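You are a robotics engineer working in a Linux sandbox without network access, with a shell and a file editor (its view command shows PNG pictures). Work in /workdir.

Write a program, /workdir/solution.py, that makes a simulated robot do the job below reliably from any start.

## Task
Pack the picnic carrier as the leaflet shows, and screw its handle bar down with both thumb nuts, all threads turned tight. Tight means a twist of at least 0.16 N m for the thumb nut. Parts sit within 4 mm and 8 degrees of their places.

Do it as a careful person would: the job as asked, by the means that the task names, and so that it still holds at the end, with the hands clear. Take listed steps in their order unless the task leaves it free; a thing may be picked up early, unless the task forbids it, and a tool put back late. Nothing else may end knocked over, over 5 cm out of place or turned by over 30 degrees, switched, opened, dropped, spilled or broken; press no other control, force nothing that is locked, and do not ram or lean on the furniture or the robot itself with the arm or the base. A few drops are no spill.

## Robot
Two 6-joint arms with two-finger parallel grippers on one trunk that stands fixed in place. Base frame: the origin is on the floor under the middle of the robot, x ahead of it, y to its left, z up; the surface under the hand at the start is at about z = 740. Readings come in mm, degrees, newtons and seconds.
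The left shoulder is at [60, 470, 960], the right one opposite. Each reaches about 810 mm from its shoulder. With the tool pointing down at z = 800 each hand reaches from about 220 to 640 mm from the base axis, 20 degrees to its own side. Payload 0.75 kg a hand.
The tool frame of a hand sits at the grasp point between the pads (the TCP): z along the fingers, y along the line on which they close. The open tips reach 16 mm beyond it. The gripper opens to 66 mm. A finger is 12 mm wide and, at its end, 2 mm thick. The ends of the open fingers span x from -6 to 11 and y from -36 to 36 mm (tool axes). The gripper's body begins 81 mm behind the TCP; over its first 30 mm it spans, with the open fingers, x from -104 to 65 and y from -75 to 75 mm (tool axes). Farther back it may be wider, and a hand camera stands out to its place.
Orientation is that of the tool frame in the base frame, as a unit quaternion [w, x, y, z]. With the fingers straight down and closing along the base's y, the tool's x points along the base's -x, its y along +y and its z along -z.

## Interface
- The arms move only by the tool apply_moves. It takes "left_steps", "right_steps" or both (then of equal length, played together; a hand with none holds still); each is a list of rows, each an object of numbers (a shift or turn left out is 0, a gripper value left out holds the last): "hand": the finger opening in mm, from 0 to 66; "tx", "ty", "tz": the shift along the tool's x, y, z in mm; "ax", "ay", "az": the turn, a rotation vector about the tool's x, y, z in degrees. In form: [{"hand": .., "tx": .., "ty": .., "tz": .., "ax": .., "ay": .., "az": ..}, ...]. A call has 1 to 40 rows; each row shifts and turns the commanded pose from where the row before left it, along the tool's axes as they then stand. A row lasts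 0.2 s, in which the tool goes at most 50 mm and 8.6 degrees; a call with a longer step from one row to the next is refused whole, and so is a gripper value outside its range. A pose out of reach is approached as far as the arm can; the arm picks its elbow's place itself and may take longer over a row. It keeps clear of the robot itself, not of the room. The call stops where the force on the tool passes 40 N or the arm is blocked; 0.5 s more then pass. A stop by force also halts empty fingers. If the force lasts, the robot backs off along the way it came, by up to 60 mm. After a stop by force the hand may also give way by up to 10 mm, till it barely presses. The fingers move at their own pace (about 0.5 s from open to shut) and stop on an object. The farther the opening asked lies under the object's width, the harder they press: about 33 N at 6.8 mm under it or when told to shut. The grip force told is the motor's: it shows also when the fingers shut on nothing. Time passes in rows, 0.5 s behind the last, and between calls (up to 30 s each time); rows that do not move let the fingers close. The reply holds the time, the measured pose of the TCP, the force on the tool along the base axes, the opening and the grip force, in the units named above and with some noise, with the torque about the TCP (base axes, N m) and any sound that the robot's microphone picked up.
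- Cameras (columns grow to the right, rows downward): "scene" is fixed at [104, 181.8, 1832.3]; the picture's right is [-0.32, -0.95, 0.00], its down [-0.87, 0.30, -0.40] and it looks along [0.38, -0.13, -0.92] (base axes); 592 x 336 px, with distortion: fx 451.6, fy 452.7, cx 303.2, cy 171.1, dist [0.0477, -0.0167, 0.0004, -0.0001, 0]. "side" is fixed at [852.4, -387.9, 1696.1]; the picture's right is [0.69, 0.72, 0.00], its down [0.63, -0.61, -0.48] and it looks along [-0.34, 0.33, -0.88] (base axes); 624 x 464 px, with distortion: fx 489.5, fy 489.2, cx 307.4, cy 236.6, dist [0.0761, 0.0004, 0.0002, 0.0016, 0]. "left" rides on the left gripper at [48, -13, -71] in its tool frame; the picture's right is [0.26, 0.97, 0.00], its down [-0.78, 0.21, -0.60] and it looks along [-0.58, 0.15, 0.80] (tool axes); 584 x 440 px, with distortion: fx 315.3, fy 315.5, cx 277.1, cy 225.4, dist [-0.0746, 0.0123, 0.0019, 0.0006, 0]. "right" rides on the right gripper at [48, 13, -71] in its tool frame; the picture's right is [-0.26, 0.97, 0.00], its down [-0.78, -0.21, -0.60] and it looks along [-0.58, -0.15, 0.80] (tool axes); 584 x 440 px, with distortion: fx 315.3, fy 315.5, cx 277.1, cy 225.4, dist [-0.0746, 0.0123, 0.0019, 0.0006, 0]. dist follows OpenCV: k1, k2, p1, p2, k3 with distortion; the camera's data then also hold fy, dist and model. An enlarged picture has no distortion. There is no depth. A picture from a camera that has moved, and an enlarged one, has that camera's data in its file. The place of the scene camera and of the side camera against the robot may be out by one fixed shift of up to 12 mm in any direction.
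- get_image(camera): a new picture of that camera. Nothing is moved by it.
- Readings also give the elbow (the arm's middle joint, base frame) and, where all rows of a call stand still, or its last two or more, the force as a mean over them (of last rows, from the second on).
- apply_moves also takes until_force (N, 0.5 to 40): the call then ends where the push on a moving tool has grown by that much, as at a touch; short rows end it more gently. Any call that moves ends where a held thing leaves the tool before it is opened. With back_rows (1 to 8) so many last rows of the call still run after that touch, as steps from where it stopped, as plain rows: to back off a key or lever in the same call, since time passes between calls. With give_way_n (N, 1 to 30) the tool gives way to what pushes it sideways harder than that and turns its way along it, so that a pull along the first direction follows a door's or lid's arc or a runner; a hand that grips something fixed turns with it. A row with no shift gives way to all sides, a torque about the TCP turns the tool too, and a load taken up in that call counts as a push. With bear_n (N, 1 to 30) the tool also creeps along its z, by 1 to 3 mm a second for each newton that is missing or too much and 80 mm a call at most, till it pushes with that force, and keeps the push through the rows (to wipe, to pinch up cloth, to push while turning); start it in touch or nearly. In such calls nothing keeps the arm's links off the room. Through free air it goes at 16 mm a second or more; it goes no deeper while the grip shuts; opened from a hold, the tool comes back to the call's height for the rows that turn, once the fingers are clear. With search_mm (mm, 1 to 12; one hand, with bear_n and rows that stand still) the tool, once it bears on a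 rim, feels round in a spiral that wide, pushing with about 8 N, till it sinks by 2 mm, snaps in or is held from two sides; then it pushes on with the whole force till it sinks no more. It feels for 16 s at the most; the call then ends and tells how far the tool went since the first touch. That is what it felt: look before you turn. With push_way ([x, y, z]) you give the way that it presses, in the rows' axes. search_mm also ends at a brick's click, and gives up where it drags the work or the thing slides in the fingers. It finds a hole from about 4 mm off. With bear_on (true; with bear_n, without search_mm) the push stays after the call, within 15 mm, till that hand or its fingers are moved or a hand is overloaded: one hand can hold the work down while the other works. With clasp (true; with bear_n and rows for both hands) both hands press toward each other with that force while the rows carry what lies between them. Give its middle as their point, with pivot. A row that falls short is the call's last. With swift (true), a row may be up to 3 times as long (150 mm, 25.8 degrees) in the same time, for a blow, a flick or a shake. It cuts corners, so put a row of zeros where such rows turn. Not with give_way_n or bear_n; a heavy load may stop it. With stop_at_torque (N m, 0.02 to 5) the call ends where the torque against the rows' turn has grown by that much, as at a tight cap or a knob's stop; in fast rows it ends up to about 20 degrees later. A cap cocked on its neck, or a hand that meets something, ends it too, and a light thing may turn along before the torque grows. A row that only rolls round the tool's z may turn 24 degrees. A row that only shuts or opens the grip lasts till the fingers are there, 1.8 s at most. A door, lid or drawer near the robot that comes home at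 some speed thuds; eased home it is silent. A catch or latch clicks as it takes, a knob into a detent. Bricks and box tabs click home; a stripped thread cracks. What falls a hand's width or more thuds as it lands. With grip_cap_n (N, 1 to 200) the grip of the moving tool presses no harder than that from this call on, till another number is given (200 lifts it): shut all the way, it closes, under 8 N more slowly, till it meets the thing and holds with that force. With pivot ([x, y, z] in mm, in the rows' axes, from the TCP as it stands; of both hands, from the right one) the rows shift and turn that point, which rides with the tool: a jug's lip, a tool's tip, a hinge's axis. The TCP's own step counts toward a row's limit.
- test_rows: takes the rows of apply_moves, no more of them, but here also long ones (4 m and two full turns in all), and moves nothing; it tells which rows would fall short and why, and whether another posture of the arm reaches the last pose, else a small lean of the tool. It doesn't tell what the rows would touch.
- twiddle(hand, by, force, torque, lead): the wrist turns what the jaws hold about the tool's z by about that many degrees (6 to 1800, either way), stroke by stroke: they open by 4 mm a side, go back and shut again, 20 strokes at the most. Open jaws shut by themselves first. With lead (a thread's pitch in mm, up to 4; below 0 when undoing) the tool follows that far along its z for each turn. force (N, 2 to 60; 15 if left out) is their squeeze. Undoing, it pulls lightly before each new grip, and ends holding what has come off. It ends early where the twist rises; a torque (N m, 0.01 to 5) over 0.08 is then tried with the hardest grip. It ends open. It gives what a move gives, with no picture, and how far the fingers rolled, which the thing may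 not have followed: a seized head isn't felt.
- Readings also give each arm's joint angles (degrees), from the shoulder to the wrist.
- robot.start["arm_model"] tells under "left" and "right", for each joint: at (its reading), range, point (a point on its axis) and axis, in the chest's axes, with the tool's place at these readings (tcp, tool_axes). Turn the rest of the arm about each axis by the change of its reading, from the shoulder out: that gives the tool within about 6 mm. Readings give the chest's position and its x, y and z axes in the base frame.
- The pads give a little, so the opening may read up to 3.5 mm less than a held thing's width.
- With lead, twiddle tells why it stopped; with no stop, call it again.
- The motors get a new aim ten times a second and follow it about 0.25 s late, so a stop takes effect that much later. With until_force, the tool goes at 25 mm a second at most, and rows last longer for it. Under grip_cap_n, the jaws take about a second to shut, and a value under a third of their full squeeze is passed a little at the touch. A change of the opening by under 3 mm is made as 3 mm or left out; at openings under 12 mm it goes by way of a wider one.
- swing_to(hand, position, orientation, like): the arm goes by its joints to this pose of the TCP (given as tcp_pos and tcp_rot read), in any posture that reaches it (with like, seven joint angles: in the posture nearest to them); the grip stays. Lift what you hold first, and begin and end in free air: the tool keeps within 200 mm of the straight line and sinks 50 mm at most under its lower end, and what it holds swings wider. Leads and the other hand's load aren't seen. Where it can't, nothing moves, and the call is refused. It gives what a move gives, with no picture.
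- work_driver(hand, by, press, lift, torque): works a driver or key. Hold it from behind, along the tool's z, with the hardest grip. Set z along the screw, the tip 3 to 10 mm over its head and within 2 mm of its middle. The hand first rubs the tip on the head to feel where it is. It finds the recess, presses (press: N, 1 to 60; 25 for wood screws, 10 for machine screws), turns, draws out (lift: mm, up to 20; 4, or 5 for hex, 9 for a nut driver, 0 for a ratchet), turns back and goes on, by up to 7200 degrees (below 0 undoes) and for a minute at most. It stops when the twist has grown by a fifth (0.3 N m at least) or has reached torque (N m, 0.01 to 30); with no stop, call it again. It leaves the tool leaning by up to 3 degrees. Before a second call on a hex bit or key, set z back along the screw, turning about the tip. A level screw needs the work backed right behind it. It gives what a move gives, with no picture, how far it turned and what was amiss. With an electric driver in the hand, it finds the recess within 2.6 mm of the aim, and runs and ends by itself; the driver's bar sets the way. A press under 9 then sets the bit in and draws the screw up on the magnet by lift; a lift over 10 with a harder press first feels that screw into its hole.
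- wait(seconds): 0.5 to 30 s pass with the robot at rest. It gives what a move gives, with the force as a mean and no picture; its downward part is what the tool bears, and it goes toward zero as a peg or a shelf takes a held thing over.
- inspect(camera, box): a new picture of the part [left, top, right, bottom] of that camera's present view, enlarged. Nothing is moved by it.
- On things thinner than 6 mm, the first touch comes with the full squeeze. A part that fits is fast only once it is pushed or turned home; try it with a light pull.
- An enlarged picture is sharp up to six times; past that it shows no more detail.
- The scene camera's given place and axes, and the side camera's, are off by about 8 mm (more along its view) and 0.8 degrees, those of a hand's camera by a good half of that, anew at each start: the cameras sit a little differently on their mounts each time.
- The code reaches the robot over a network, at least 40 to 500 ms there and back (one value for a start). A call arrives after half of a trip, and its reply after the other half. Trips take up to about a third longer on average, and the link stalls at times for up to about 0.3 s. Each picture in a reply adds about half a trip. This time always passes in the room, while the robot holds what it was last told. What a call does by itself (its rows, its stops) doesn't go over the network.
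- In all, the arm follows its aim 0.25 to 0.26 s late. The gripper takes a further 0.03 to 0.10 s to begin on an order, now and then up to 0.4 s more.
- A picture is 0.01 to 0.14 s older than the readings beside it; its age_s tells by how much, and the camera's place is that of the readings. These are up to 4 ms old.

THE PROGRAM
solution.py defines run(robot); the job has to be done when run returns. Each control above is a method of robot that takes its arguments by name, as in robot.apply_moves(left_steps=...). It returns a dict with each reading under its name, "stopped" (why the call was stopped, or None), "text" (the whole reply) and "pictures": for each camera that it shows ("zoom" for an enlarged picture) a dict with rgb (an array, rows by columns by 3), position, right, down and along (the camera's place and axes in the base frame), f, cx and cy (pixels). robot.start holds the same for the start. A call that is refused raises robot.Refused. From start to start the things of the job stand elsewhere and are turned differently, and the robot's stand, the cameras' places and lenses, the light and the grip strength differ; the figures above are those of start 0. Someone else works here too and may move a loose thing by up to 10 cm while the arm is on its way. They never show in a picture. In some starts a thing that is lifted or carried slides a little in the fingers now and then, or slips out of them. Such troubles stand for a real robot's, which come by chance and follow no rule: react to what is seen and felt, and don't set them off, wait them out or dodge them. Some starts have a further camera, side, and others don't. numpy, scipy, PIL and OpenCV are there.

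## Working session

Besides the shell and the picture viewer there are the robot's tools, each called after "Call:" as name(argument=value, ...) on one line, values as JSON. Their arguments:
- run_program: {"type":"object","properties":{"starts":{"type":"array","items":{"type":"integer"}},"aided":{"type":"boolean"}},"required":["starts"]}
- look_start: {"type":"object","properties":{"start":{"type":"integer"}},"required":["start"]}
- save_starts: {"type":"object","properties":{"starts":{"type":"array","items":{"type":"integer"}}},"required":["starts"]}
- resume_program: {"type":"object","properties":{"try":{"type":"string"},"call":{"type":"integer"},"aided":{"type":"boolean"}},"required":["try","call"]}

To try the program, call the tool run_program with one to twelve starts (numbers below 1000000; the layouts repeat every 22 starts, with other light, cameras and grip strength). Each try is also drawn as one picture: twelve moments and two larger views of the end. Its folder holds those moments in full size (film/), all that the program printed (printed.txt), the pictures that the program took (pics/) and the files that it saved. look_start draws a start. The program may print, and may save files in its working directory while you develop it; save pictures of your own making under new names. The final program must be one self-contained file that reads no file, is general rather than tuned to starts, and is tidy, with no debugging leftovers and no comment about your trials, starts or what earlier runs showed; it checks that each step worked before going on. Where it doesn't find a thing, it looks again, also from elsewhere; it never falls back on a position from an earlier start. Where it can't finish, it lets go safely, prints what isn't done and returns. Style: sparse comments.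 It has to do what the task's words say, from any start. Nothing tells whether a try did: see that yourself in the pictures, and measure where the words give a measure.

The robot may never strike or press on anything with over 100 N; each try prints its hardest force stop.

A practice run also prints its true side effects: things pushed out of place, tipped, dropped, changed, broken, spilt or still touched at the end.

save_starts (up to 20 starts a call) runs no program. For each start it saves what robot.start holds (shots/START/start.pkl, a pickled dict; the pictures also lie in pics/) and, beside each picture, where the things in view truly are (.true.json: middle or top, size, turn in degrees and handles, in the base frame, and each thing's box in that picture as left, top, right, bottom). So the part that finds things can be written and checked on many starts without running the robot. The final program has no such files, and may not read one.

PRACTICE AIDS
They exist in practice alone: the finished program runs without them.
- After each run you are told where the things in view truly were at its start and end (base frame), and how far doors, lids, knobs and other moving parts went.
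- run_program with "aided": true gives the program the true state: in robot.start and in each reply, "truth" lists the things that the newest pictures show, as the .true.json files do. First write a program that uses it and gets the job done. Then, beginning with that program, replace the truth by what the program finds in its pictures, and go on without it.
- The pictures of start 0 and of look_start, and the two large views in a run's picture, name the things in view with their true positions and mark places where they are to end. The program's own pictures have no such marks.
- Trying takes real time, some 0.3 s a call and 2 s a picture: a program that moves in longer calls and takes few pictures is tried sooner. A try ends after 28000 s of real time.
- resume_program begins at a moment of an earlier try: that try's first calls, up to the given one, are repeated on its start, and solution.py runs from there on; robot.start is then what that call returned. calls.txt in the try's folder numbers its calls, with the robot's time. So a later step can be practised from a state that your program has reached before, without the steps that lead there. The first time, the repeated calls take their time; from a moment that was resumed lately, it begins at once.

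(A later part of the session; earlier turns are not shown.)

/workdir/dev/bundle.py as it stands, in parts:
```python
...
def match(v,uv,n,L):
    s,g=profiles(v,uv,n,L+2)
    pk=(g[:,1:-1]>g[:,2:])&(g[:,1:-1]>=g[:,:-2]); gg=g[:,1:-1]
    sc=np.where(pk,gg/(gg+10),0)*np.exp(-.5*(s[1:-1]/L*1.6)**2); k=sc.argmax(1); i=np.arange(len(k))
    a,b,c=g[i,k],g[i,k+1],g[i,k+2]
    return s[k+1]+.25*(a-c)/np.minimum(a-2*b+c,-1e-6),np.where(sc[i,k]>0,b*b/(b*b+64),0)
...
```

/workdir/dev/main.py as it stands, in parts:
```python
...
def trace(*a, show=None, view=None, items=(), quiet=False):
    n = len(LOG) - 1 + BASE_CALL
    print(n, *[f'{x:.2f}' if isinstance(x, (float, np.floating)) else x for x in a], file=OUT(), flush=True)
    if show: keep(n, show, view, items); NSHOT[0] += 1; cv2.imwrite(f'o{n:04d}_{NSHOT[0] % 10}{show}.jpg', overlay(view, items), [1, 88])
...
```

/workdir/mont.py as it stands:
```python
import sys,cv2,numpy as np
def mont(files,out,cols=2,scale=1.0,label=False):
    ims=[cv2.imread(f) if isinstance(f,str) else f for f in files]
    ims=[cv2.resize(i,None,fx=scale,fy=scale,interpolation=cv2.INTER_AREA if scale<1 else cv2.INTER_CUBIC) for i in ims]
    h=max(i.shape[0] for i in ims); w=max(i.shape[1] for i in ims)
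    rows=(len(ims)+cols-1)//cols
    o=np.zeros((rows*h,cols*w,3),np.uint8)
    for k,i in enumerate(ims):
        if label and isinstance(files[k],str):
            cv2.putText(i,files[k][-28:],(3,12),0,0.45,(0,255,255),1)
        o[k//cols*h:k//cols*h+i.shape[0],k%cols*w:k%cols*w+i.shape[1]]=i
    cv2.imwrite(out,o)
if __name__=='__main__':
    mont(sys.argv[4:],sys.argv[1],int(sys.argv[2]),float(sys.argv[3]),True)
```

```bash
cd /workdir && for s in 18 22 24; do echo "#### $s"; awk '/===== .* green tier/{f=1} f' runs/037_start$s/trace.txt | cut -c1-190 | head -90; done
```

```text
#### 18
===== 184 green tier real 296
184 fetch green tier 3.92 0 [337.68 -64.77]
187 spot green tier 0.53 0.66 [-1.07  0.86  0.87 -0.01  0.01  0.2 ] 0.89
189   near green tier 0.44 0.63 0.55 373 [-0.1  -0.11  1.01  0.01  0.01 -0.08]
197 took green tier left tilt 10.00 gap 4.20 [ 0.25  0.02 -0.77  0.25  0.06  0.05] q [ -9.  76.  26.  12.  76. 102.]
199   held 0.50 154 [ 0.2   0.18 -0.98  0.6   0.04  0.14] gap 4.20
199   carrier 0.78 523 [-0.04  0.29 -0.22  0.06 -0.02 -0.04]
200 STOP left stopped in row 18 (left hand): the held thing left the tool; the commanded pose is now the measured one
200 AGAIN the green tier slipped from the hand
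212 register scene 0.64 [ 0.6  -0.69 -0.43 -0.1  -0.07 -0.06]
212 search green tier None None
212 searched
222 register side 0.49 [-0.25 -1.71 -0.73 -0.1   0.01  0.2 ]
222 search green tier None None
222 searched
224 search green tier None None
224 searched
227 search green tier None None
227 searched
230 search green tier None None
230 searched
232 search green tier None None
232 searched
235 search green tier None None
235 searched
238 search green tier None None
238 searched
241 search green tier None None
241 searched
244 search green tier None None
244 searched
247 search green tier None None
247 searched
250 search green tier None None
250 searched
253 search green tier None None
253 searched
255 search green tier None None
255 searched
Traceback (most recent call last):
  File "solution.py", line 2062, in run
    JOB.append(job); (resume if RESUMED else Job.work)(job); print('FINISHED', f'real {time.time() - T0:.0f}')
                     ~~~~~~~~~~~~~~~~~~~~~~~~~~~~~~~~~^^^^^
  File "solution.py", line 1977, in work
    self.do_step(name, list(seats))
    ~~~~~~~~~~~~^^^^^^^^^^^^^^^^^^^
  File "solution.py", line 1983, in do_step
    part, seat = self.persist(self.pack, name, seats)
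                 ~~~~~~~~~~~~^^^^^^^^^^^^^^^^^^^^^^^^
  File "solution.py", line 1638, in persist
    self.recover()
    ~~~~~~~~~~~~^^
  File "solution.py", line 1629, in recover
    self.search([self.leaflet] + self.parts)
    ~~~~~~~~~~~^^^^^^^^^^^^^^^^^^^^^^^^^^^^^
  File "solution.py", line 1393, in search
    raise mishap(f'the {thing.name} is nowhere to be seen')
<run_path>.Trouble: the green tier is nowhere to be seen
#### 22
===== 105 green tier real 238
105 fetch green tier 0.00 0 [357.    50.53]
108 spot green tier 0.35 0.44 [ 1.23 -0.91  0.14  0.02  0.02 -0.19] 0.87
111   near green tier 0.39 0.53 0.61 420 [-0.38 -0.25  1.44 -0.21  0.19  0.11]
115 took green tier left tilt 0.00 gap 4.30 [ 0.25 -0.03  0.55  0.1  -0.07 -0.26] q [-1. 54. 70.  1. 58. 85.]
117   held 0.48 198 [ 0.48  0.39  0.33  1.03 -0.09  0.15] gap 4.30
117   carrier 0.76 363 [ 0.33  0.17  0.2   0.02  0.05 -0.08]
120   held 0.57 189 [ 0.51  0.75  0.08  0.04 -0.47  0.07] gap 4.30
120   carrier 0.56 279 [ 0.39  0.02  0.75 -0.07 -0.02  0.11]
124   aligned [-0.03  0.1   5.22  0.15 -0.06  0.08]
125   wiggled -1.80 [ 1.46 -2.23  1.85 -0.64 -0.42 -0.  ]
127   held 0.52 188 [ 0.54  0.72  0.07 -0.33 -0.64 -0.18] gap 4.30
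127   carrier 0.54 263 [-0.34  0.19  0.09 -0.01 -0.02  0.02]
127   bottom [ 2.33  1.86  2.08  0.49 -0.12  0.05]
130   centred [-0.36  0.74  2.73  0.11  0.07  0.34]
134   carrier 0.65 406 [-0.11  0.01 -0.25  0.07  0.03 -0.03]
134 RESULT green tier 0.36 0.57 [-0.21  0.48 -0.5   0.47  0.03  0.15]
===== 134 divider real 265
134 fetch divider 0.00 0 [357.27  50.91]
136 spot divider 0.50 0.69 [-0.14 -0.4  -0.05  0.    0.    0.01] 1.00
139   near divider 0.41 0.67 1.00 265 [ 0.16  0.55  0.22 -0.03  0.05 -0.02]
145 took divider left tilt 0.00 gap 2.90 [ 0.52  1.    1.38 -0.34  0.14  0.21] q [-26.  30. 118.   1.  34. -57.]
147   held 0.65 239 [ 0.9   0.16  0.43  0.23 -3.82 -0.01] gap 2.90
147   carrier 0.74 231 [-0.23 -0.34 -1.04  0.01 -0.05 -0.03]
150   held 0.53 239 [ 0.85  0.16  0.43  0.21 -3.62 -0.06] gap 2.90
150   carrier 0.55 168 [ 0.11 -0.41  1.18 -0.01  0.03  0.23]
154   aligned [-0.59 -0.12 40.05  0.01  0.2  -0.14]
155   wiggled 32 [-0.2   0.71 32.79 -0.14 -0.14  0.13]
157   held 0.52 243 [ 0.84  0.15  0.26  0.22 -3.2  -0.12] gap 2.90
157   carrier 0.52 157 [-0.39 -0.01  0.17  0.02 -0.02 -0.17]
157   bottom [-0.3   1.03 -0.02  0.37  0.05  0.74]
158   centred [ 0.16  0.06 -0.08 -0.02 -0.06  0.22]
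162   carrier 0.58 756 [ 0.1   0.28 -0.07  0.01 -0.06  0.11]
162 RESULT divider 0.43 0.60 [ 0.16 -0.11  1.69 -0.27  0.13  0.21]
===== 162 white tier real 288
162 fetch white tier 0.04 0 [356.66  50.38]
164 spot white tier 0.42 0.53 [ 0.99  0.26  0.45  0.01  0.   -0.57] 0.87
168   near white tier 0.49 0.68 0.61 423 [-0.21 -0.27  1.34 -0.28  0.04  0.2 ]
171 took white tier left tilt 0.00 gap 4.30 [-0.07 -0.07  0.73  0.41  0.13 -0.29] q [-10.  32. 112.   1.  38.  75.]
172 STOP left stopped in row 11 (left hand): the held thing left the tool; the commanded pose is now the measured one
172 AGAIN the white tier slipped from the hand
184 register scene 0.76 [ 0.89 -0.23  1.04 -0.07 -0.04  0.03]
184 search white tier 0.31 [777.33 201.67 739.8 ]
184 searched
194 register side 0.54 [-3.37  5.34  6.64  0.23  0.33 -0.04]
194 search white tier None None
194 searched
196 search white tier None None
196 searched
198 search white tier None None
198 searched
200 search white tier 0.24 [778.29 206.58 740.31]
200 searched
202 search white tier 0.27 [523.73 240.63 739.93]
202 searched
204 search white tier None None
204 searched
207 search white tier 0.23 [516.97 354.42 739.47]
207 searched
210 search white tier None None
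210 searched
213 search white tier 0.21 [522.46 314.09 740.5 ]
213 searched
215 search white tier None None
215 searched
217 search white tier None None
217 searched
219 search white tier None None
219 searched
221 search white tier None None
221 searched
221 fetch white tier inf None None
224 spot pink tier 0.29 0.45 [ 1.06 -0.76  0.27 -0.   -0.02 -0.45] 0.77
226   near pink tier 0.32 0.57 0.60 232 [ 0.98  0.49  0.39 -0.21 -0.05 -0.04]
229 took pink tier left tilt 0.00 gap 4.30 [ 0.44 -0.02  1.35 -0.14  0.26  0.17] q [-14.  63.  50.   1.  68. -24.]
231   held 0.55 105 [0.48 0.2  1.26 0.2  0.29 0.17] gap 4.30
233   down [-1.07  0.34 -1.57 -0.02  0.21  0.16]
238 spot pink tier 0.33 0.49 [ 0.52  1.09  0.49  0.   -0.01  0.37] 0.70
238 fetch white tier inf None None
Traceback (most recent call last):
  File "solution.py", line 2062, in run
    JOB.append(job); (resume if RESUMED else Job.work)(job); print('FINISHED', f'real {time.time() - T0:.0f}')
                     ~~~~~~~~~~~~~~~~~~~~~~~~~~~~~~~~~^^^^^
  File "solution.py", line 1977, in work
    self.do_step(name, list(seats))
    ~~~~~~~~~~~~^^^^^^^^^^^^^^^^^^^
  File "solution.py", line 1983, in do_step
    part, seat = self.persist(self.pack, name, seats)
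                 ~~~~~~~~~~~~^^^^^^^^^^^^^^^^^^^^^^^^
  File "solution.py", line 1639, in persist
#### 24
===== 150 green tier real 278
150 fetch green tier 3.15 0 [357.1 -79. ]
153 spot green tier 0.42 0.59 [-0.08 -0.33 -0.01 -0.02 -0.   -0.07] 0.86
156   near green tier 0.40 0.54 0.63 469 [-0.1  -0.46 -0.05 -0.07 -0.27  0.07]
160 took green tier left tilt 10.00 gap 4.20 [-0.57 -0.24  0.1   0.06 -0.2   0.21] q [-13.  54.  70.   7.  64.  41.]
162   held 0.69 183 [-0.34 -0.11 -0.06  0.26 -0.05 -0.17] gap 4.20
162   carrier 0.75 123 [-0.48 -0.37 -0.05 -0.01  0.   -0.19]
165   held 0.56 212 [-1.18  0.02  5.71  0.42 -0.56 -0.05] gap 4.20
165   carrier hidden 0.90 36 [ 0.53 -0.52  0.23  0.01 -0.   -0.07]
169   aligned [ 0.23  0.15  7.11 -0.02 -0.05 -0.29]
170   wiggled -1.80 [ 0.47 -1.13  3.29 -0.37 -0.41 -0.07]
171   held 0.60 213 [-1.23  0.03  5.64  0.19 -0.63  0.05] gap 4.20
171   carrier hidden 0.55 68 [-0.62  0.34 -0.14  0.   -0.01 -0.13]
171   bottom [ 0.61 -0.61  3.32 -0.13 -0.44 -0.23]
174   held 0.62 213 [-1.26 -0.04  5.52  0.33 -0.59  0.01] gap 4.20
174   carrier hidden 0.56 64 [-0.4   0.03 -0.09  0.   -0.   -0.11]
178   aligned [-0.21 -0.13  5.8   0.    0.01 -0.  ]
179   wiggled -1.80 [ 0.49 -0.98  1.47 -0.2  -0.29 -0.02]
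181   held 0.54 217 [-1.31 -0.03  5.5   0.32 -1.16 -0.05] gap 4.20
181   carrier hidden 0.78 37 [-0.44  0.14 -0.06  0.01 -0.   -0.1 ]
181   bottom [ 0.61 -0.34  0.85  0.16  0.33  0.05]
182   centred [-0.06  0.42  1.29 -0.02  0.11  0.14]
186   carrier 0.66 260 [ 0.12 -0.08  0.12 -0.18  0.03 -0.14]
186 RESULT green tier 0.42 0.61 [-0.41  0.66  0.75  0.31  0.46  0.27]
===== 186 divider real 306
186 fetch divider 0.01 0 [356.95 -79.05]
189 spot divider 0.69 0.83 [-0.85 -0.86  0.02  0.    0.   -0.09] 1.00
192   near divider 0.58 0.76 1.00 277 [ 0.08  0.21  0.26  0.02 -0.    0.02]
195 took divider right tilt 0.00 gap 2.70 [ 0.49  0.47 -0.36 -0.08 -0.11 -0.33] q [ 23.  41.  96.  -3.  45. 110.]
197   held 0.02 259 [ 0.27 -0.01 -0.41 -0.01  0.03 -0.05] gap 2.70
197   carrier 0.71 235 [ 0.49  0.09 -0.47  0.17 -0.06  0.31]
200   held 0.08 274 [-0.03 -0.06 -0.49  0.05  0.17 -0.2 ] gap 2.90
200   carrier 0.65 268 [-0.16 -0.81 -0.06 -0.07 -0.04 -0.17]
208   aligned [-1.92 -0.25 39.03 -0.14  0.41  0.21]
209   wiggled 32 [-0.38 -1.54 32.2  -0.21  0.17 -0.08]
211   held 0.67 274 [  3.45   0.1  -13.48   0.26 -22.34  -0.5 ] gap 2.90
211   carrier 0.49 191 [-0.38 -0.26  0.09  0.05  0.03 -0.03]
211   askew 22.34 99.15 0.20099174093677222
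211 AGAIN the divider has slid too far in the fingers
215   held 0.78 302 [  9.3    0.02 -14.87   0.24 -37.74   0.23] gap 2.90
216 STOP right stopped in row 6 (right hand): the force on the tool passed its limit at 51 N (the readings are from after the
216 AGAIN the right arm did not get where it was sent
219 STOP right stopped in row 6 (right hand): the force on the tool passed its limit at 57 N (the readings are from after the
219 AGAIN the right arm did not get where it was sent
222 STOP right stopped in row 5 (right hand): the force on the tool passed its limit at 46 N (the readings are from after the
222 AGAIN the right arm did not get where it was sent
225 STOP right stopped in row 5 (right hand): the force on the tool passed its limit at 46 N (the readings are from after the
225 AGAIN the right arm did not get where it was sent
228 STOP right stopped in row 5 (right hand): the force on the tool passed its limit at 46 N (the readings are from after the
228 AGAIN the right arm did not get where it was sent
231 STOP right stopped in row 5 (right hand): the force on the tool passed its limit at 58 N (the readings are from after the
231 AGAIN the right arm did not get where it was sent
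234 STOP right stopped in row 5 (right hand): the force on the tool passed its limit at 40 N (the readings are from after the
234 AGAIN the right arm did not get where it was sent
237 STOP right stopped in row 5 (right hand): the force on the tool passed its limit at 58 N (the readings are from after the
237 AGAIN the right arm did not get where it was sent
240 STOP right stopped in row 5 (right hand): the force on the tool passed its limit at 45 N (the readings are from after the
240 AGAIN the right arm did not get where it was sent
243 STOP right stopped in row 5 (right hand): the force on the tool passed its limit at 60 N (the readings are from after the
243 AGAIN the right arm did not get where it was sent
246 STOP right stopped in row 5 (right hand): the force on the tool passed its limit at 63 N (the readings are from after the
246 AGAIN the right arm did not get where it was sent
Traceback (most recent call last):
  File "solution.py", line 2062, in run
    JOB.append(job); (resume if RESUMED else Job.work)(job); print('FINISHED', f'real {time.time() - T0:.0f}')
                     ~~~~~~~~~~~~~~~~~~~~~~~~~~~~~~~~~^^^^^
  File "solution.py", line 1977, in work
    self.do_step(name, list(seats))
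    ~~~~~~~~~~~~^^^^^^^^^^^^^^^^^^^
  File "solution.py", line 1983, in do_step
    part, seat = self.persist(self.pack, name, seats)
                 ~~~~~~~~~~~~^^^^^^^^^^^^^^^^^^^^^^^^
  File "solution.py", line 1644, in persist
    raise Trouble(reason)
<run_path>.Trouble: the right arm did not get where it was sent
249 STOP right stopped in row 6 (right hand): the force on the tool passed its limit at 47 N (the readings are from after the
252 STOP right stopped in row 5 (right hand): the force on the tool passed its limit at 62 N (the readings are from after the
255 STOP right stopped in row 5 (right hand): the force on the tool passed its limit at 40 N (the readings are from after the
```

```bash
cd /workdir && ls runs/037_start24 | grep -v "^cp" | tr '\n' ' ' | tail -c 900; cd runs/037_start24 && python3 ../../mont.py /tmp/m.png 3 1 o0192_*near.jpg o0197_*held.jpg o0200_*held.jpg o0211_*held.jpg o0215_*held.jpg o0211_*carrier.jpg; cd ../037_start22; ls film; python3 - <<'E'
import pickle
for s in (22,24,18):
    L=pickle.load(open(f'/workdir/runs/037_start{s}/log.pkl','rb'))
    for n,k,r in L[::-1]:
        t=[x for x in r.get('truth',[]) if x['name'] in ('white tier','tier lid','green tier','cross divider')]
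        if len(t)>2: print(s,n,*t,sep='\n'); break
E
```

```text
calls.txt film film.png log.pkl o0014_1search.jpg o0046_2reg.jpg o0046_3search.jpg o0056_4reg.jpg o0056_5search.jpg o0058_6search.jpg o0060_7spot.jpg o0062_8near.jpg o0067_9held.jpg o0074_0spot.jpg o0076_1spot.jpg o0079_2near.jpg o0084_3held.jpg o0091_4spot.jpg o0093_5spot.jpg o0095_6near.jpg o0117_7search.jpg o0119_8spot.jpg o0121_9near.jpg o0136_0spot.jpg o0153_1spot.jpg o0156_2near.jpg o0162_3held.jpg o0162_4carrier.jpg o0165_5held.jpg o0171_6held.jpg o0174_7held.jpg o0181_8held.jpg o0186_0result.jpg o0186_9carrier.jpg o0189_1spot.jpg o0192_2near.jpg o0197_3held.jpg o0197_4carrier.jpg o0200_5held.jpg o0200_6carrier.jpg o0211_7held.jpg o0211_8carrier.jpg o0215_9held.jpg pics printed.txt shots.pkl solution.py trace.txt 00_0s.png
01_24s.png
02_60s.png
03_84s.png
04_128s.png
05_164s.png
06_201s.png
07_255s.png
08_301s.png
09_354s.png
10_428s.png
11_484s.png
22
apply_moves
{'name': 'green tier', 'centre': [353.0, 53.0, 778.0], 'size': [110.0, 110.0, 46.0], 'yaw': 1.0, 'tilt': 0, 'foot_top_z': [755.0, 801.0]}
{'name': 'white tier', 'centre': [445.0, 216.0, 780.0], 'size': [110.0, 110.0, 46.0], 'yaw': 109.0, 'tilt': 19, 'foot_top_z': [737.0, 823.0]}
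{'name': 'cross divider', 'centre': [353.0, 52.0, 778.0], 'size': [98.0, 98.0, 31.0], 'yaw': -179.0, 'tilt': 0, 'foot_top_z': [763.0, 794.0]}
{'name': 'tier lid', 'centre': [442.0, 265.0, 754.0], 'size': [110.0, 110.0, 29.0], 'yaw': -86.0, 'tilt': 0, 'foot_top_z': [740.0, 769.0]}
24
apply_moves
{'name': 'green tier', 'centre': [425.0, -259.0, 771.0], 'size': [110.0, 110.0, 46.0], 'yaw': -2.0, 'tilt': 8, 'foot_top_z': [739.0, 804.0]}
{'name': 'white tier', 'centre': [347.0, 415.0, 763.0], 'size': [110.0, 110.0, 46.0], 'yaw': -121.0, 'tilt': 0, 'foot_top_z': [740.0, 786.0]}
{'name': 'cross divider', 'centre': [424.0, -293.0, 814.0], 'size': [98.0, 98.0, 31.0], 'yaw': 0.0, 'tilt': 3, 'foot_top_z': [795.0, 832.0]}
{'name': 'tier lid', 'centre': [340.0, 123.0, 754.0], 'size': [110.0, 110.0, 29.0], 'yaw': 149.0, 'tilt': 0, 'foot_top_z': [740.0, 769.0]}
18
apply_moves
{'name': 'green tier', 'centre': [334.0, -65.0, 778.0], 'size': [110.0, 110.0, 46.0], 'yaw': 179.0, 'tilt': 0, 'foot_top_z': [755.0, 801.0]}
{'name': 'white tier', 'centre': [493.0, 476.0, 763.0], 'size': [110.0, 110.0, 46.0], 'yaw': 91.0, 'tilt': 0, 'foot_top_z': [740.0, 786.0]}
{'name': 'cross divider', 'centre': [320.0, -211.0, 755.0], 'size': [98.0, 98.0, 31.0], 'yaw': 107.0, 'tilt': 0, 'foot_top_z': [740.0, 771.0]}
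{'name': 'tier lid', 'centre': [351.0, 276.0, 754.0], 'size': [110.0, 110.0, 29.0], 'yaw': -60.0, 'tilt': 0, 'foot_top_z': [740.0, 769.0]}
```

View /tmp/m.png

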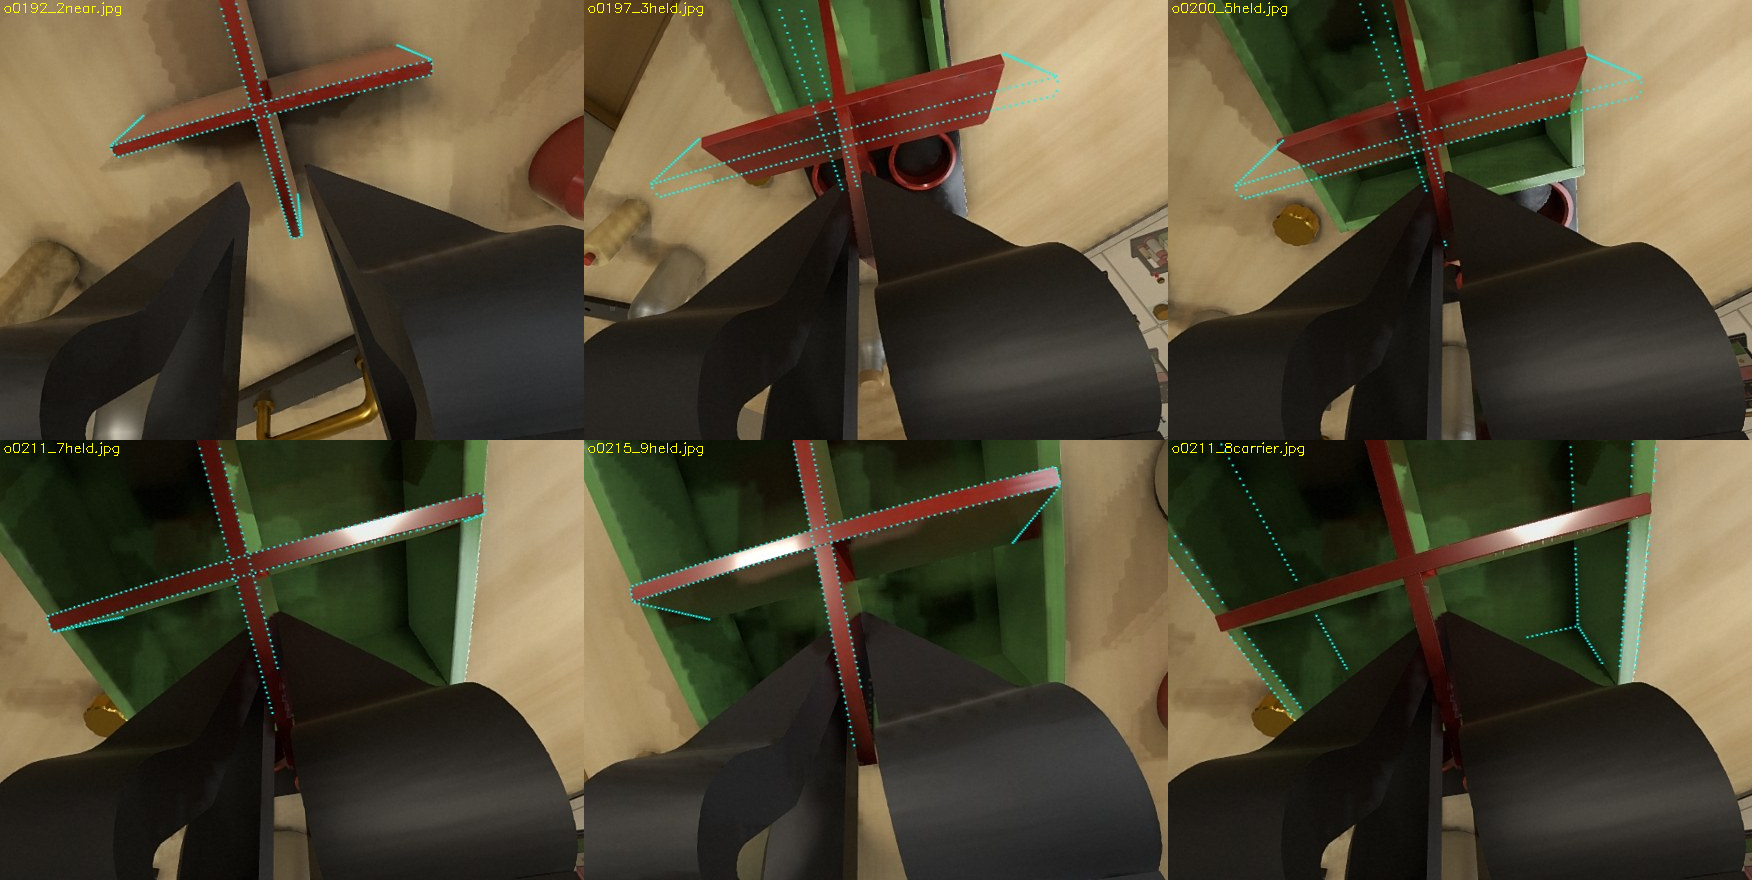

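```bash
cd /workdir && cat dev/slips.py; for r in runs/03[0127]_*; do echo "$(basename $r): $(grep -h 'AGAIN\|Trouble:' $r/trace.txt | sed 's/AGAIN the //' | cut -c1-60 | head -8 | tr '\n' ';')"; done
```

```text
import glob,pickle,numpy as np,os,re
np.set_printoptions(precision=0,suppress=True,linewidth=200)
for run in sorted(glob.glob('/workdir/runs/0[23]*')):
    if not os.path.exists(run+'/trace.txt') or not os.path.exists(run+'/log.pkl'): continue
    lines=open(run+'/trace.txt').read().split('\n'); L=None; took=None
    for l in lines:
        if ' took ' in l: took=l
        if 'slipped from' in l and 'AGAIN' in l and took:
            L=L or pickle.load(open(run+'/log.pkl','rb')); a=int(took.split()[0]); b=int(l.split()[0])
            if b>=len(L): continue
            s='left' if ' left ' in took else 'right'
            try: d=np.array(L[b][2][s+'_tcp_pos'])-L[a][2][s+'_tcp_pos']
            except KeyError: continue
            nm=l.split('the ')[1].split(' slipped')[0]
            after=[t for n in range(b,min(b+14,len(L))) for t in L[n][2].get('truth',[]) if t['tilt']>2]
            print(os.path.basename(run),nm,'calls',b-a,'dt %.1f'%(L[b][2]['time']-L[a][2]['time']),d,[x for x in L[b][2]['text'].split('\n') if 'sound' in x or 'heard' in x],[(t['name'],t['tilt']) for t in after[-1:]])
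030_start1: 249 shaker has slid too far in the fingers;271 shaker has slid too far in the fingers;628 nut has slid too far in the fingers;
030_start2: 120 frame slipped from the hand;257 divider has slid too far in the fingers;362 pink tier slipped from the hand;448 shaker has slid too far in the fingers;597 bar stands elsewhere;600 bar stands elsewhere;678 nut has slid too far in the fingers;
030_start4: 252 shaker has slid too far in the fingers;275 shaker has slid too far in the fingers;455 nut has slid too far in the fingers;479 nut has slid too far in the fingers;646 nut has slid too far in the fingers;
030_start5: 
030_start6: 69 nut is not in the fingers;72 nut is not where it was;281 shaker has slid too far in the fingers;348 fingers met something at the flask;586 nut has slid too far in the fingers;
030_start7: 96 right arm did not get where it was sent;329 shaker has slid too far in the fingers;630 nut has slid too far in the fingers;
031_start10: 245 pink tier does not go in;740 fingers met something at the nut;
031_start11: 298 lid does not go in;301 lid slipped from the hand;325 lid stands elsewhere;404 lid does not go in;494 lid does not go in;600 lid does not go in;686 lid does not go in;776 lid does not go in;
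031_start12: 107 divider is not where it was;154 divider is nowhere to be seen;<run_path>.Trouble: the divider is nowhere to be seen;
031_start13: 53 lid is not in the fingers;56 lid stands elsewhere;390 bar stands elsewhere;393 bar stands elsewhere;396 bar stands elsewhere;399 bar stands elsewhere;402 bar stands elsewhere;405 bar stands elsewhere;
031_start14: 303 flask slipped from the hand;418 cup slipped from the hand;499 nut has slid too far in the fingers;617 nut is not where it was;670 nut is not where it was;721 nut is not where it was;770 nut is nowhere to be seen;
031_start15: 443 carrier is not where it was;444 right arm did not get where it was sent;
031_start8: 123 fingers met something at the green tier;
031_start9: 175 divider is not in the fingers;178 divider stands elsewhere;308 lid does not go in;396 lid does not go in;480 lid does not go in;557 lid does not go in;614 carrier is not where it was;676 shaker has slid too far in the fingers;
032_start11: 
032_start12: 98 divider is not in the fingers;101 divider stands elsewhere;
032_start13: 270 flask slipped from the hand;317 flask slipped from the hand;<run_path>.Trouble: the flask is nowhere to be seen;
032_start16: 
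032_start17: 53 nut is not in the fingers;56 nut stands elsewhere;167 white tier slipped from the hand;
032_start18: 333 lid slipped from the hand;362 lid has slid too far in the fingers;418 shaker has slid too far in the fingers;429 shaker is not where it was;476 shaker is nowhere to be seen;<run_path>.Trouble: the shaker is nowhere to be seen;
032_start19: 320 shaker has slid too far in the fingers;
032_start9: 
037_start12: 
037_start13: 522 bar does not go in;
037_start18: 112 frame slipped from the hand;138 frame slipped from the hand;200 green tier slipped from the hand;<run_path>.Trouble: the green tier is nowhere to be seen;
037_start19: 
037_start22: 50 divider is no longer under the hand;53 divider stands elsewhere;172 white tier slipped from the hand;<run_path>.Trouble: no grip takes the white tier where it is;
037_start23: 50 divider is no longer under the hand;53 divider stands elsewhere;255 shaker slipped from the hand;285 shaker stands elsewhere;353 shaker has slid too far in the fingers;737 nut slipped from the hand;
037_start24: 105 frame slipped from the hand;211 divider has slid too far in the fingers;216 right arm did not get where it was sent;219 right arm did not get where it was sent;222 right arm did not get where it was sent;225 right arm did not get where it was sent;228 right arm did not get where it was sent;231 right arm did not get where it was sent;
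037_start25: 
```

```bash
cd /workdir && python3 - <<'E'
import re,glob,numpy as np
rows=[]
for r in sorted(glob.glob('runs/03[27]_*')):
    name=None;prev=None
    for l in open(r+'/trace.txt'):
        m=re.match(r'(\d+) took (.*?) (left|right)',l)
        if m: name=m[2];prev=np.zeros(6);first=True
        m=re.match(r'(\d+)   held ([\d.]+) (\d+) \[(.*?)\]',l)
        if m:
            v=np.array(m[4].split(),float); s=float(m[2])
            if np.abs(v-prev)[:3].max()>3.5 or np.abs(v-prev)[3:].max()>5 or s<0.3: print(r[5:],m[1],name,s,m[3],v,'first' if first else '')
            prev=v;first=False
E
```

```text
032_start12 415 cup 0.06 227 [-1.69 -0.    0.71  0.    0.14  0.  ] first
032_start17 318 flask 0.68 169 [-3.53  0.13 -2.21 -0.04 -1.16  0.01] first
032_start18 362 lid 0.7 207 [ 4.66  0.06 -2.27  0.45 -5.17  0.59] first
032_start18 418 shaker 0.4 86 [-2.460e+00 -5.600e-01  7.390e+00 -1.000e-02 -2.529e+01 -6.000e-01] first
032_start18 422 shaker 0.59 115 [  1.47  -0.55   1.65   0.12 -36.37  -0.58] 
037_start13 521 bar 0.48 222 [ 7.22  5.03 13.17 10.65 -2.71 -4.07] 
037_start23 65 divider 0.08 283 [-0.51 -0.08 -0.27 -0.11 -0.44 -0.05] first
037_start23 357 shaker 0.67 139 [-0.61 -0.12  0.45 -0.3  -6.91 -0.11] 
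037_start24 165 green tier 0.56 212 [-1.18  0.02  5.71  0.42 -0.56 -0.05] 
037_start24 197 divider 0.02 259 [ 0.27 -0.01 -0.41 -0.01  0.03 -0.05] first
037_start24 200 divider 0.08 274 [-0.03 -0.06 -0.49  0.05  0.17 -0.2 ] 
037_start24 211 divider 0.67 274 [  3.45   0.1  -13.48   0.26 -22.34  -0.5 ] 
037_start24 215 divider 0.78 302 [ 9.300e+00  2.000e-02 -1.487e+01  2.400e-01 -3.774e+01  2.300e-01] 
037_start25 400 bar 0.53 176 [ 5.87 -0.52  4.82  0.38 -5.89  0.64] first
037_start25 417 bar 0.56 166 [  3.56  -0.72   6.64   0.5  -11.66   0.98] 
```

```bash
cd /workdir && timeout 500 python3 dev/slips.py; grep -h "STOP" runs/03[0127]_*/trace.txt | grep "held thing" | cut -c1-60
```

```text
030_start2 frame calls 6 dt 12.1 [-205.   42.   26.] [] []
030_start2 pink tier calls 1 dt 2.7 [ -65. -103.   64.] [] []
031_start11 lid calls 71 dt 101.7 [-26. -52.  24.] [] []
031_start14 flask calls 1 dt 2.1 [ 14.  46. 106.] [] []
031_start14 cup calls 1 dt 3.3 [-43.  56. 115.] [] []
032_start13 flask calls 1 dt 2.4 [60. 96. 49.] [] []
032_start13 flask calls 1 dt 2.6 [-139.   21.   22.] [] [('sake flask', 90)]
032_start17 white tier calls 1 dt 2.6 [  59. -196.   60.] [] []
032_start18 lid calls 1 dt 3.0 [  47. -115.  192.] [] [('tier lid', 4)]
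037_start18 frame calls 5 dt 6.4 [-12.  -4.  20.] [] []
037_start18 frame calls 5 dt 7.1 [-1. -4. 15.] [] []
037_start18 green tier calls 3 dt 10.3 [-329. -440.   40.] [] []
037_start22 white tier calls 1 dt 3.6 [  75. -260.  130.] [] [('white tier', 9)]
037_start23 shaker calls 3 dt 8.7 [-55. 444.  76.] ['heard: thud'] [('spice shaker', 90)]
037_start23 nut calls 1 dt 3.7 [ 92. 150.  20.] [] [('thumb nut', 180)]
037_start24 frame calls 6 dt 12.5 [-142.  -45.   22.] [] []
120 STOP right stopped in row 26 (right hand): the held thin
362 STOP left stopped in row 5 (left hand): the held thing l
302 STOP left stopped (left hand): the held thing left the t
303 STOP right stopped in row 5 (right hand): the held thing
418 STOP right stopped in row 11 (right hand): the held thin
711 STOP left stopped in row 20 (left hand): the held thing 
270 STOP right stopped in row 7 (right hand): the held thing
317 STOP right stopped in row 8 (right hand): the held thing
167 STOP left stopped in row 7 (left hand): the held thing l
333 STOP left stopped in row 8 (left hand): the held thing l
112 STOP left stopped in row 6 (left hand): the held thing l
138 STOP left stopped in row 13 (left hand): the held thing 
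200 STOP left stopped in row 18 (left hand): the held thing 
172 STOP left stopped in row 11 (left hand): the held thing 
255 STOP right stopped in row 14 (right hand): the held thin
737 STOP left stopped in row 11 (left hand): the held thing 
105 STOP right stopped in row 39 (right hand): the held thin
```

```bash
cd /workdir && sed -n '/^40[0-9] took cup/,/RESULT cup/p;/^41[0-9] took cup/,/RESULT cup/p' runs/032_start12/trace.txt | head -20; sed -n '/took divider/,+4p' runs/037_start23/trace.txt | head -8; sed -n '/===== .* bar/,/RESULT bar/p' runs/037_start13/trace.txt | cut -c1-150 | grep -v "register\|carrier" | head -90;  python3 mont.py /tmp/m.png 3 1 runs/032_start12/o0415_*held.jpg runs/037_start23/o0065_*held.jpg runs/037_start13/o0521_*held.jpg
```

```text
413 took cup left tilt 42.00 gap 39.80 [-1.74 -0.52  0.7   0.23  0.12 -0.19] q [ -38.   75.   40.  -35.   26. -131.]
415   held 0.06 227 [-1.69 -0.    0.71  0.    0.14  0.  ] gap 36.30
417   down [ 1.96  0.9   2.95  0.02 -0.07 -0.07]
422 spot cup 0.57 0.79 [ 9.05  0.25  0.12  0.    0.   -0.02] 1.00
422 fetch cup 0.06 0 [371.17  14.39]
424 spot cup 0.45 0.67 [ 0.25 -0.28  0.   -0.   -0.   -0.  ] 1.00
427   near cup 0.46 0.70 1.00 221 [-0.24 -0.05  0.39  0.04  0.01  0.  ]
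430 took cup left tilt 0.00 gap 39.10 [ 0.42 -0.2   0.78  0.19 -0.36 -0.25] q [ 7. 45. 90. -3. 42. -4.]
432   held 0.57 242 [ 0.21  0.13 -1.41  0.15 -0.18  0.  ] gap 39.10
432   carrier 0.50 505 [-0.1   0.45 -0.69 -0.05  0.07 -0.04]
434   held 0.54 242 [ 0.21  0.14 -1.38  0.15 -0.18  0.  ] gap 39.10
434   carrier 0.50 449 [ 0.11  0.22  0.26 -0.01  0.01  0.05]
435   aligned [-0.12 -0.27 20.95  0.11  0.09 -0.05]
436   wiggled 13 [ 0.14  0.76 12.01 -0.08 -0.04  0.52]
438   held 0.54 242 [ 0.2   0.13 -1.33  0.15 -0.2   0.  ] gap 39.10
438   carrier 0.47 343 [-0.21 -0.06  0.22 -0.04  0.04 -0.01]
438   bottom [-1.34 -0.67 -0.47 -0.06 -0.01 -0.25]
440   centred [ 0.05 -0.46 -0.35 -0.01  0.02 -0.12]
444   carrier 0.54 648 [ 0.27 -0.31 -0.42  0.08 -0.07 -0.06]
444 RESULT cup 0.29 0.57 [-0.02 -0.16  0.31  0.02 -0.14 -0.06]
63 took divider left tilt 10.00 gap 2.90 [-0.62  0.22 -0.37 -0.34 -0.28 -0.04] q [-61.  71.  38.  -5.  65.  50.]
65   held 0.08 283 [-0.51 -0.08 -0.27 -0.11 -0.44 -0.05] gap 4.20
67   down [-0.34  0.93 -1.22  0.54  0.37  0.09]
72 spot divider 0.55 0.78 [ 2.59  1.56 -0.03  0.01 -0.    0.37] 1.00
72 carry left 0 24 0.00
139 took divider left tilt 0.00 gap 2.90 [-0.04 -0.32  0.56  0.05 -0.27  0.26] q [-32.  31. 115.   3.  34. -60.]
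141   held 0.75 247 [ 0.34  0.1   0.56  0.01 -0.38 -0.16] gap 2.90
141   carrier 0.64 176 [-0.09 -0.28  0.1  -0.09 -0.14  0.22]
===== 397 bar real 456
397 fetch bar 3.50 0 [397.99  20.59]
399 spot bar 0.41 0.71 [-1.94  0.13 -0.07 -0.02 -0.   -0.03] 1.00
403   near bar 0.38 0.76 0.93 308 [-0.02  0.28 -0.01 -0.23 -0.17 -0.06]
410 took bar right tilt 20.00 gap 9.90 [-1.42 -0.92 -0.36  0.2  -0.12 -0.45] q [ -3.  36. 103.  29.  32. -81.]
412   held 0.63 219 [ 2.5   0.   -3.46  1.58 -0.89 -0.97] gap 9.90
414   held 0.66 226 [ 2.45  0.15 -3.43  1.78 -1.76 -0.82] gap 9.90
416   bar scene 0.46 161 [ 1.43  0.09 -0.05  0.18 -0.1   0.19] [0.62 0.63 1.   0.95 0.96 0.36]
424   aligned [-0.17 -0.43 24.94 -0.02  0.03 -0.37]
425   wiggled 7.60 [ 2.4   1.43 20.73  0.69 -0.73  0.21]
426   held 0.66 222 [ 3.75  0.21 -3.83  1.93 -1.52 -0.94] gap 9.90
426   bottom [-3.26  0.76 20.9   0.01  0.86  0.04]
429   held 0.66 222 [ 3.69  0.22 -3.84  1.9  -1.74 -0.99] gap 9.90
431   bar scene 0.46 215 [ 1.1  -0.86 -0.03  0.2  -0.01 -0.37] [0.59 0.55 1.   0.94 0.95 0.12]
439   aligned [-0.85 -0.59 25.76  0.03  0.22 -0.24]
440   wiggled 7.60 [ 1.81  1.47 20.7   1.08 -0.64  0.03]
441   held 0.55 230 [ 4.75  0.61 -4.18  2.62 -1.6  -0.87] gap 9.90
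441   bottom [-2.    1.26 20.85  0.12  1.07  0.08]
444   held 0.63 230 [ 4.75  0.31 -4.17  2.11 -1.88 -0.79] gap 9.90
446   bar scene 0.49 281 [ 0.89 -1.57 -0.04  0.   -0.   -0.7 ] [0.41 0.37 1.   0.93 0.94 0.1 ]
454   aligned [ 1.34 -0.   23.08 -0.12  0.09 -0.22]
455   wiggled 7.60 [ 2.28  2.33 20.67  1.05 -0.5   0.36]
456   held 0.48 226 [ 5.63  1.19 -4.33  3.09 -2.15 -1.59] gap 9.90
456   bottom [-3.33  1.5  20.71  0.85  1.25  1.45]
459   held 0.55 226 [ 5.74  0.57 -4.62  2.1  -2.28 -1.31] gap 9.90
461   bar scene 0.48 282 [ 0.1  -1.11 -0.02  0.1   0.   -0.85] [0.4  0.37 1.   0.93 0.93 0.1 ]
469   aligned [-0.74 -1.96 27.95 -0.06  0.12 -0.17]
470   wiggled 7.60 [ 1.26 -0.08 20.6   0.79 -0.56  0.15]
471   held 0.49 226 [ 5.82  0.88 -4.67  2.88 -2.46 -1.63] gap 9.90
471   bottom [-1.07  2.82 20.94  0.6   1.24  0.99]
474   held 0.55 226 [ 5.81  0.59 -4.67  2.46 -2.53 -1.52] gap 9.90
476   bar scene 0.52 270 [ 0.05 -1.25 -0.02  0.39  0.01 -0.96] [0.41 0.37 1.   0.92 0.94 0.1 ]
483   aligned [-0.2   0.7  23.87 -0.15 -0.21 -0.12]
484   wiggled 7.60 [-0.61  3.48 21.08  1.37 -0.64  0.12]
485   held 0.48 230 [ 5.99  1.41 -4.48  4.62 -2.45 -1.83] gap 9.90
485   bottom [-1.59 -0.98 20.67  1.24  1.34  0.56]
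488   held 0.53 228 [ 4.93  1.41 -3.68  4.83 -2.47 -1.91] gap 9.90
490   bar scene 0.59 318 [ 0.56 -1.   -0.02  0.75  0.02 -0.86] [0.47 0.44 0.99 0.87 0.89 0.08]
498   aligned [ 0.9  -1.11 24.56 -0.08 -0.03 -0.19]
499   wiggled 7.60 [ 3.09 -0.02 20.04  0.9  -0.72  0.31]
500   held 0.49 229 [ 5.57  2.61 -3.62  6.38 -2.57 -2.5 ] gap 9.90
500   bottom [-2.02  3.23 19.91  0.75  1.29  1.16]
503   held 0.44 224 [ 5.62  2.43 -3.55  6.95 -2.66 -3.12] gap 9.90
505   bar scene 0.59 355 [ 0.12 -1.5  -0.04  0.78  0.06 -1.17] [0.3  0.29 0.95 0.85 0.87 0.08]
507   aligned [ 2.03  2.57 22.53  0.11 -0.01  0.03]
508   wiggled 7.60 [ 5.65  3.66 19.58  1.46 -0.83 -0.13]
509   held 0.42 237 [ 5.87  3.88 -3.33  8.92 -2.68 -3.35] gap 9.90
509   bottom [-6.47  2.78 19.4   0.77  1.46  0.51]
512   held 0.45 233 [ 5.83  3.55 -3.46  9.3  -2.73 -3.92] gap 9.90
514   bar scene 0.48 416 [-0.3  -0.55 -0.02  0.89  0.02 -0.62] [0.29 0.27 0.95 0.84 0.86 0.08]
519   aligned [-1.57 -2.03 23.25  0.03  0.02 -0.15]
520   wiggled 7.60 [ 0.4  -1.22 19.78  1.   -0.89  0.01]
521   held 0.48 222 [ 7.22  5.03 13.17 10.65 -2.71 -4.07] gap 9.90
521   bottom [-2.95 -1.82  4.19  0.39  1.3   0.24]
522 AGAIN the bar does not go in
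526   held 0.42 237 [ 7.33  4.93 13.35 10.83 -2.59 -4.14] gap 9.90
528   down [-0.25  0.54 -2.29  0.36 -0.1   0.18]
533 spot bar 0.51 0.79 [ 4.14 -0.58 -0.02 -0.01 -0.    0.38] 1.00
533 fetch bar 3.10 0 [397.94  20.78]
535 spot bar 0.37 0.74 [-0.03  0.19 -0.11 -0.02  0.02 -0.08] 1.00
537   near bar 0.40 0.80 0.94 309 [ 0.14 -0.11  0.03 -0.13  0.01  0.01]
540 took bar right tilt 20.00 gap 9.90 [-0.08  0.14  0.52  0.03  0.07 -0.07] q [39. 56. 65. -6. 39. 10.]
542   held 0.67 207 [-0.25  0.12  0.25 -0.05 -0.24  0.01] gap 9.90
544   held 0.69 213 [-0.33  0.13  0.08 -0.07 -0.18  0.03] gap 9.90
546   bar scene 0.74 134 [-1.26 -0.51 -0.   -0.14 -0.04  0.22] [0.76 0.76 0.99 0.94 0.96 0.51]
551   aligned [ 0.42  0.89 22.26  0.05 -0.14 -0.09]
552   wiggled 7.60 [ 0.34  0.86  9.01  0.43  0.13 -0.09]
554   held 0.69 192 [-1.38  0.15  0.57  0.03  0.59  0.  ] gap 9.90
554   bottom [-1.13 -0.24  1.23 -0.1  -0.24 -0.01]
555   centred [-0.52 -0.08  1.21 -0.16 -0.11  0.11]
559 RESULT bar 0.39 0.74 [ 0.08 -0.2   2.28 -0.49 -0.39 -0.3 ]
```

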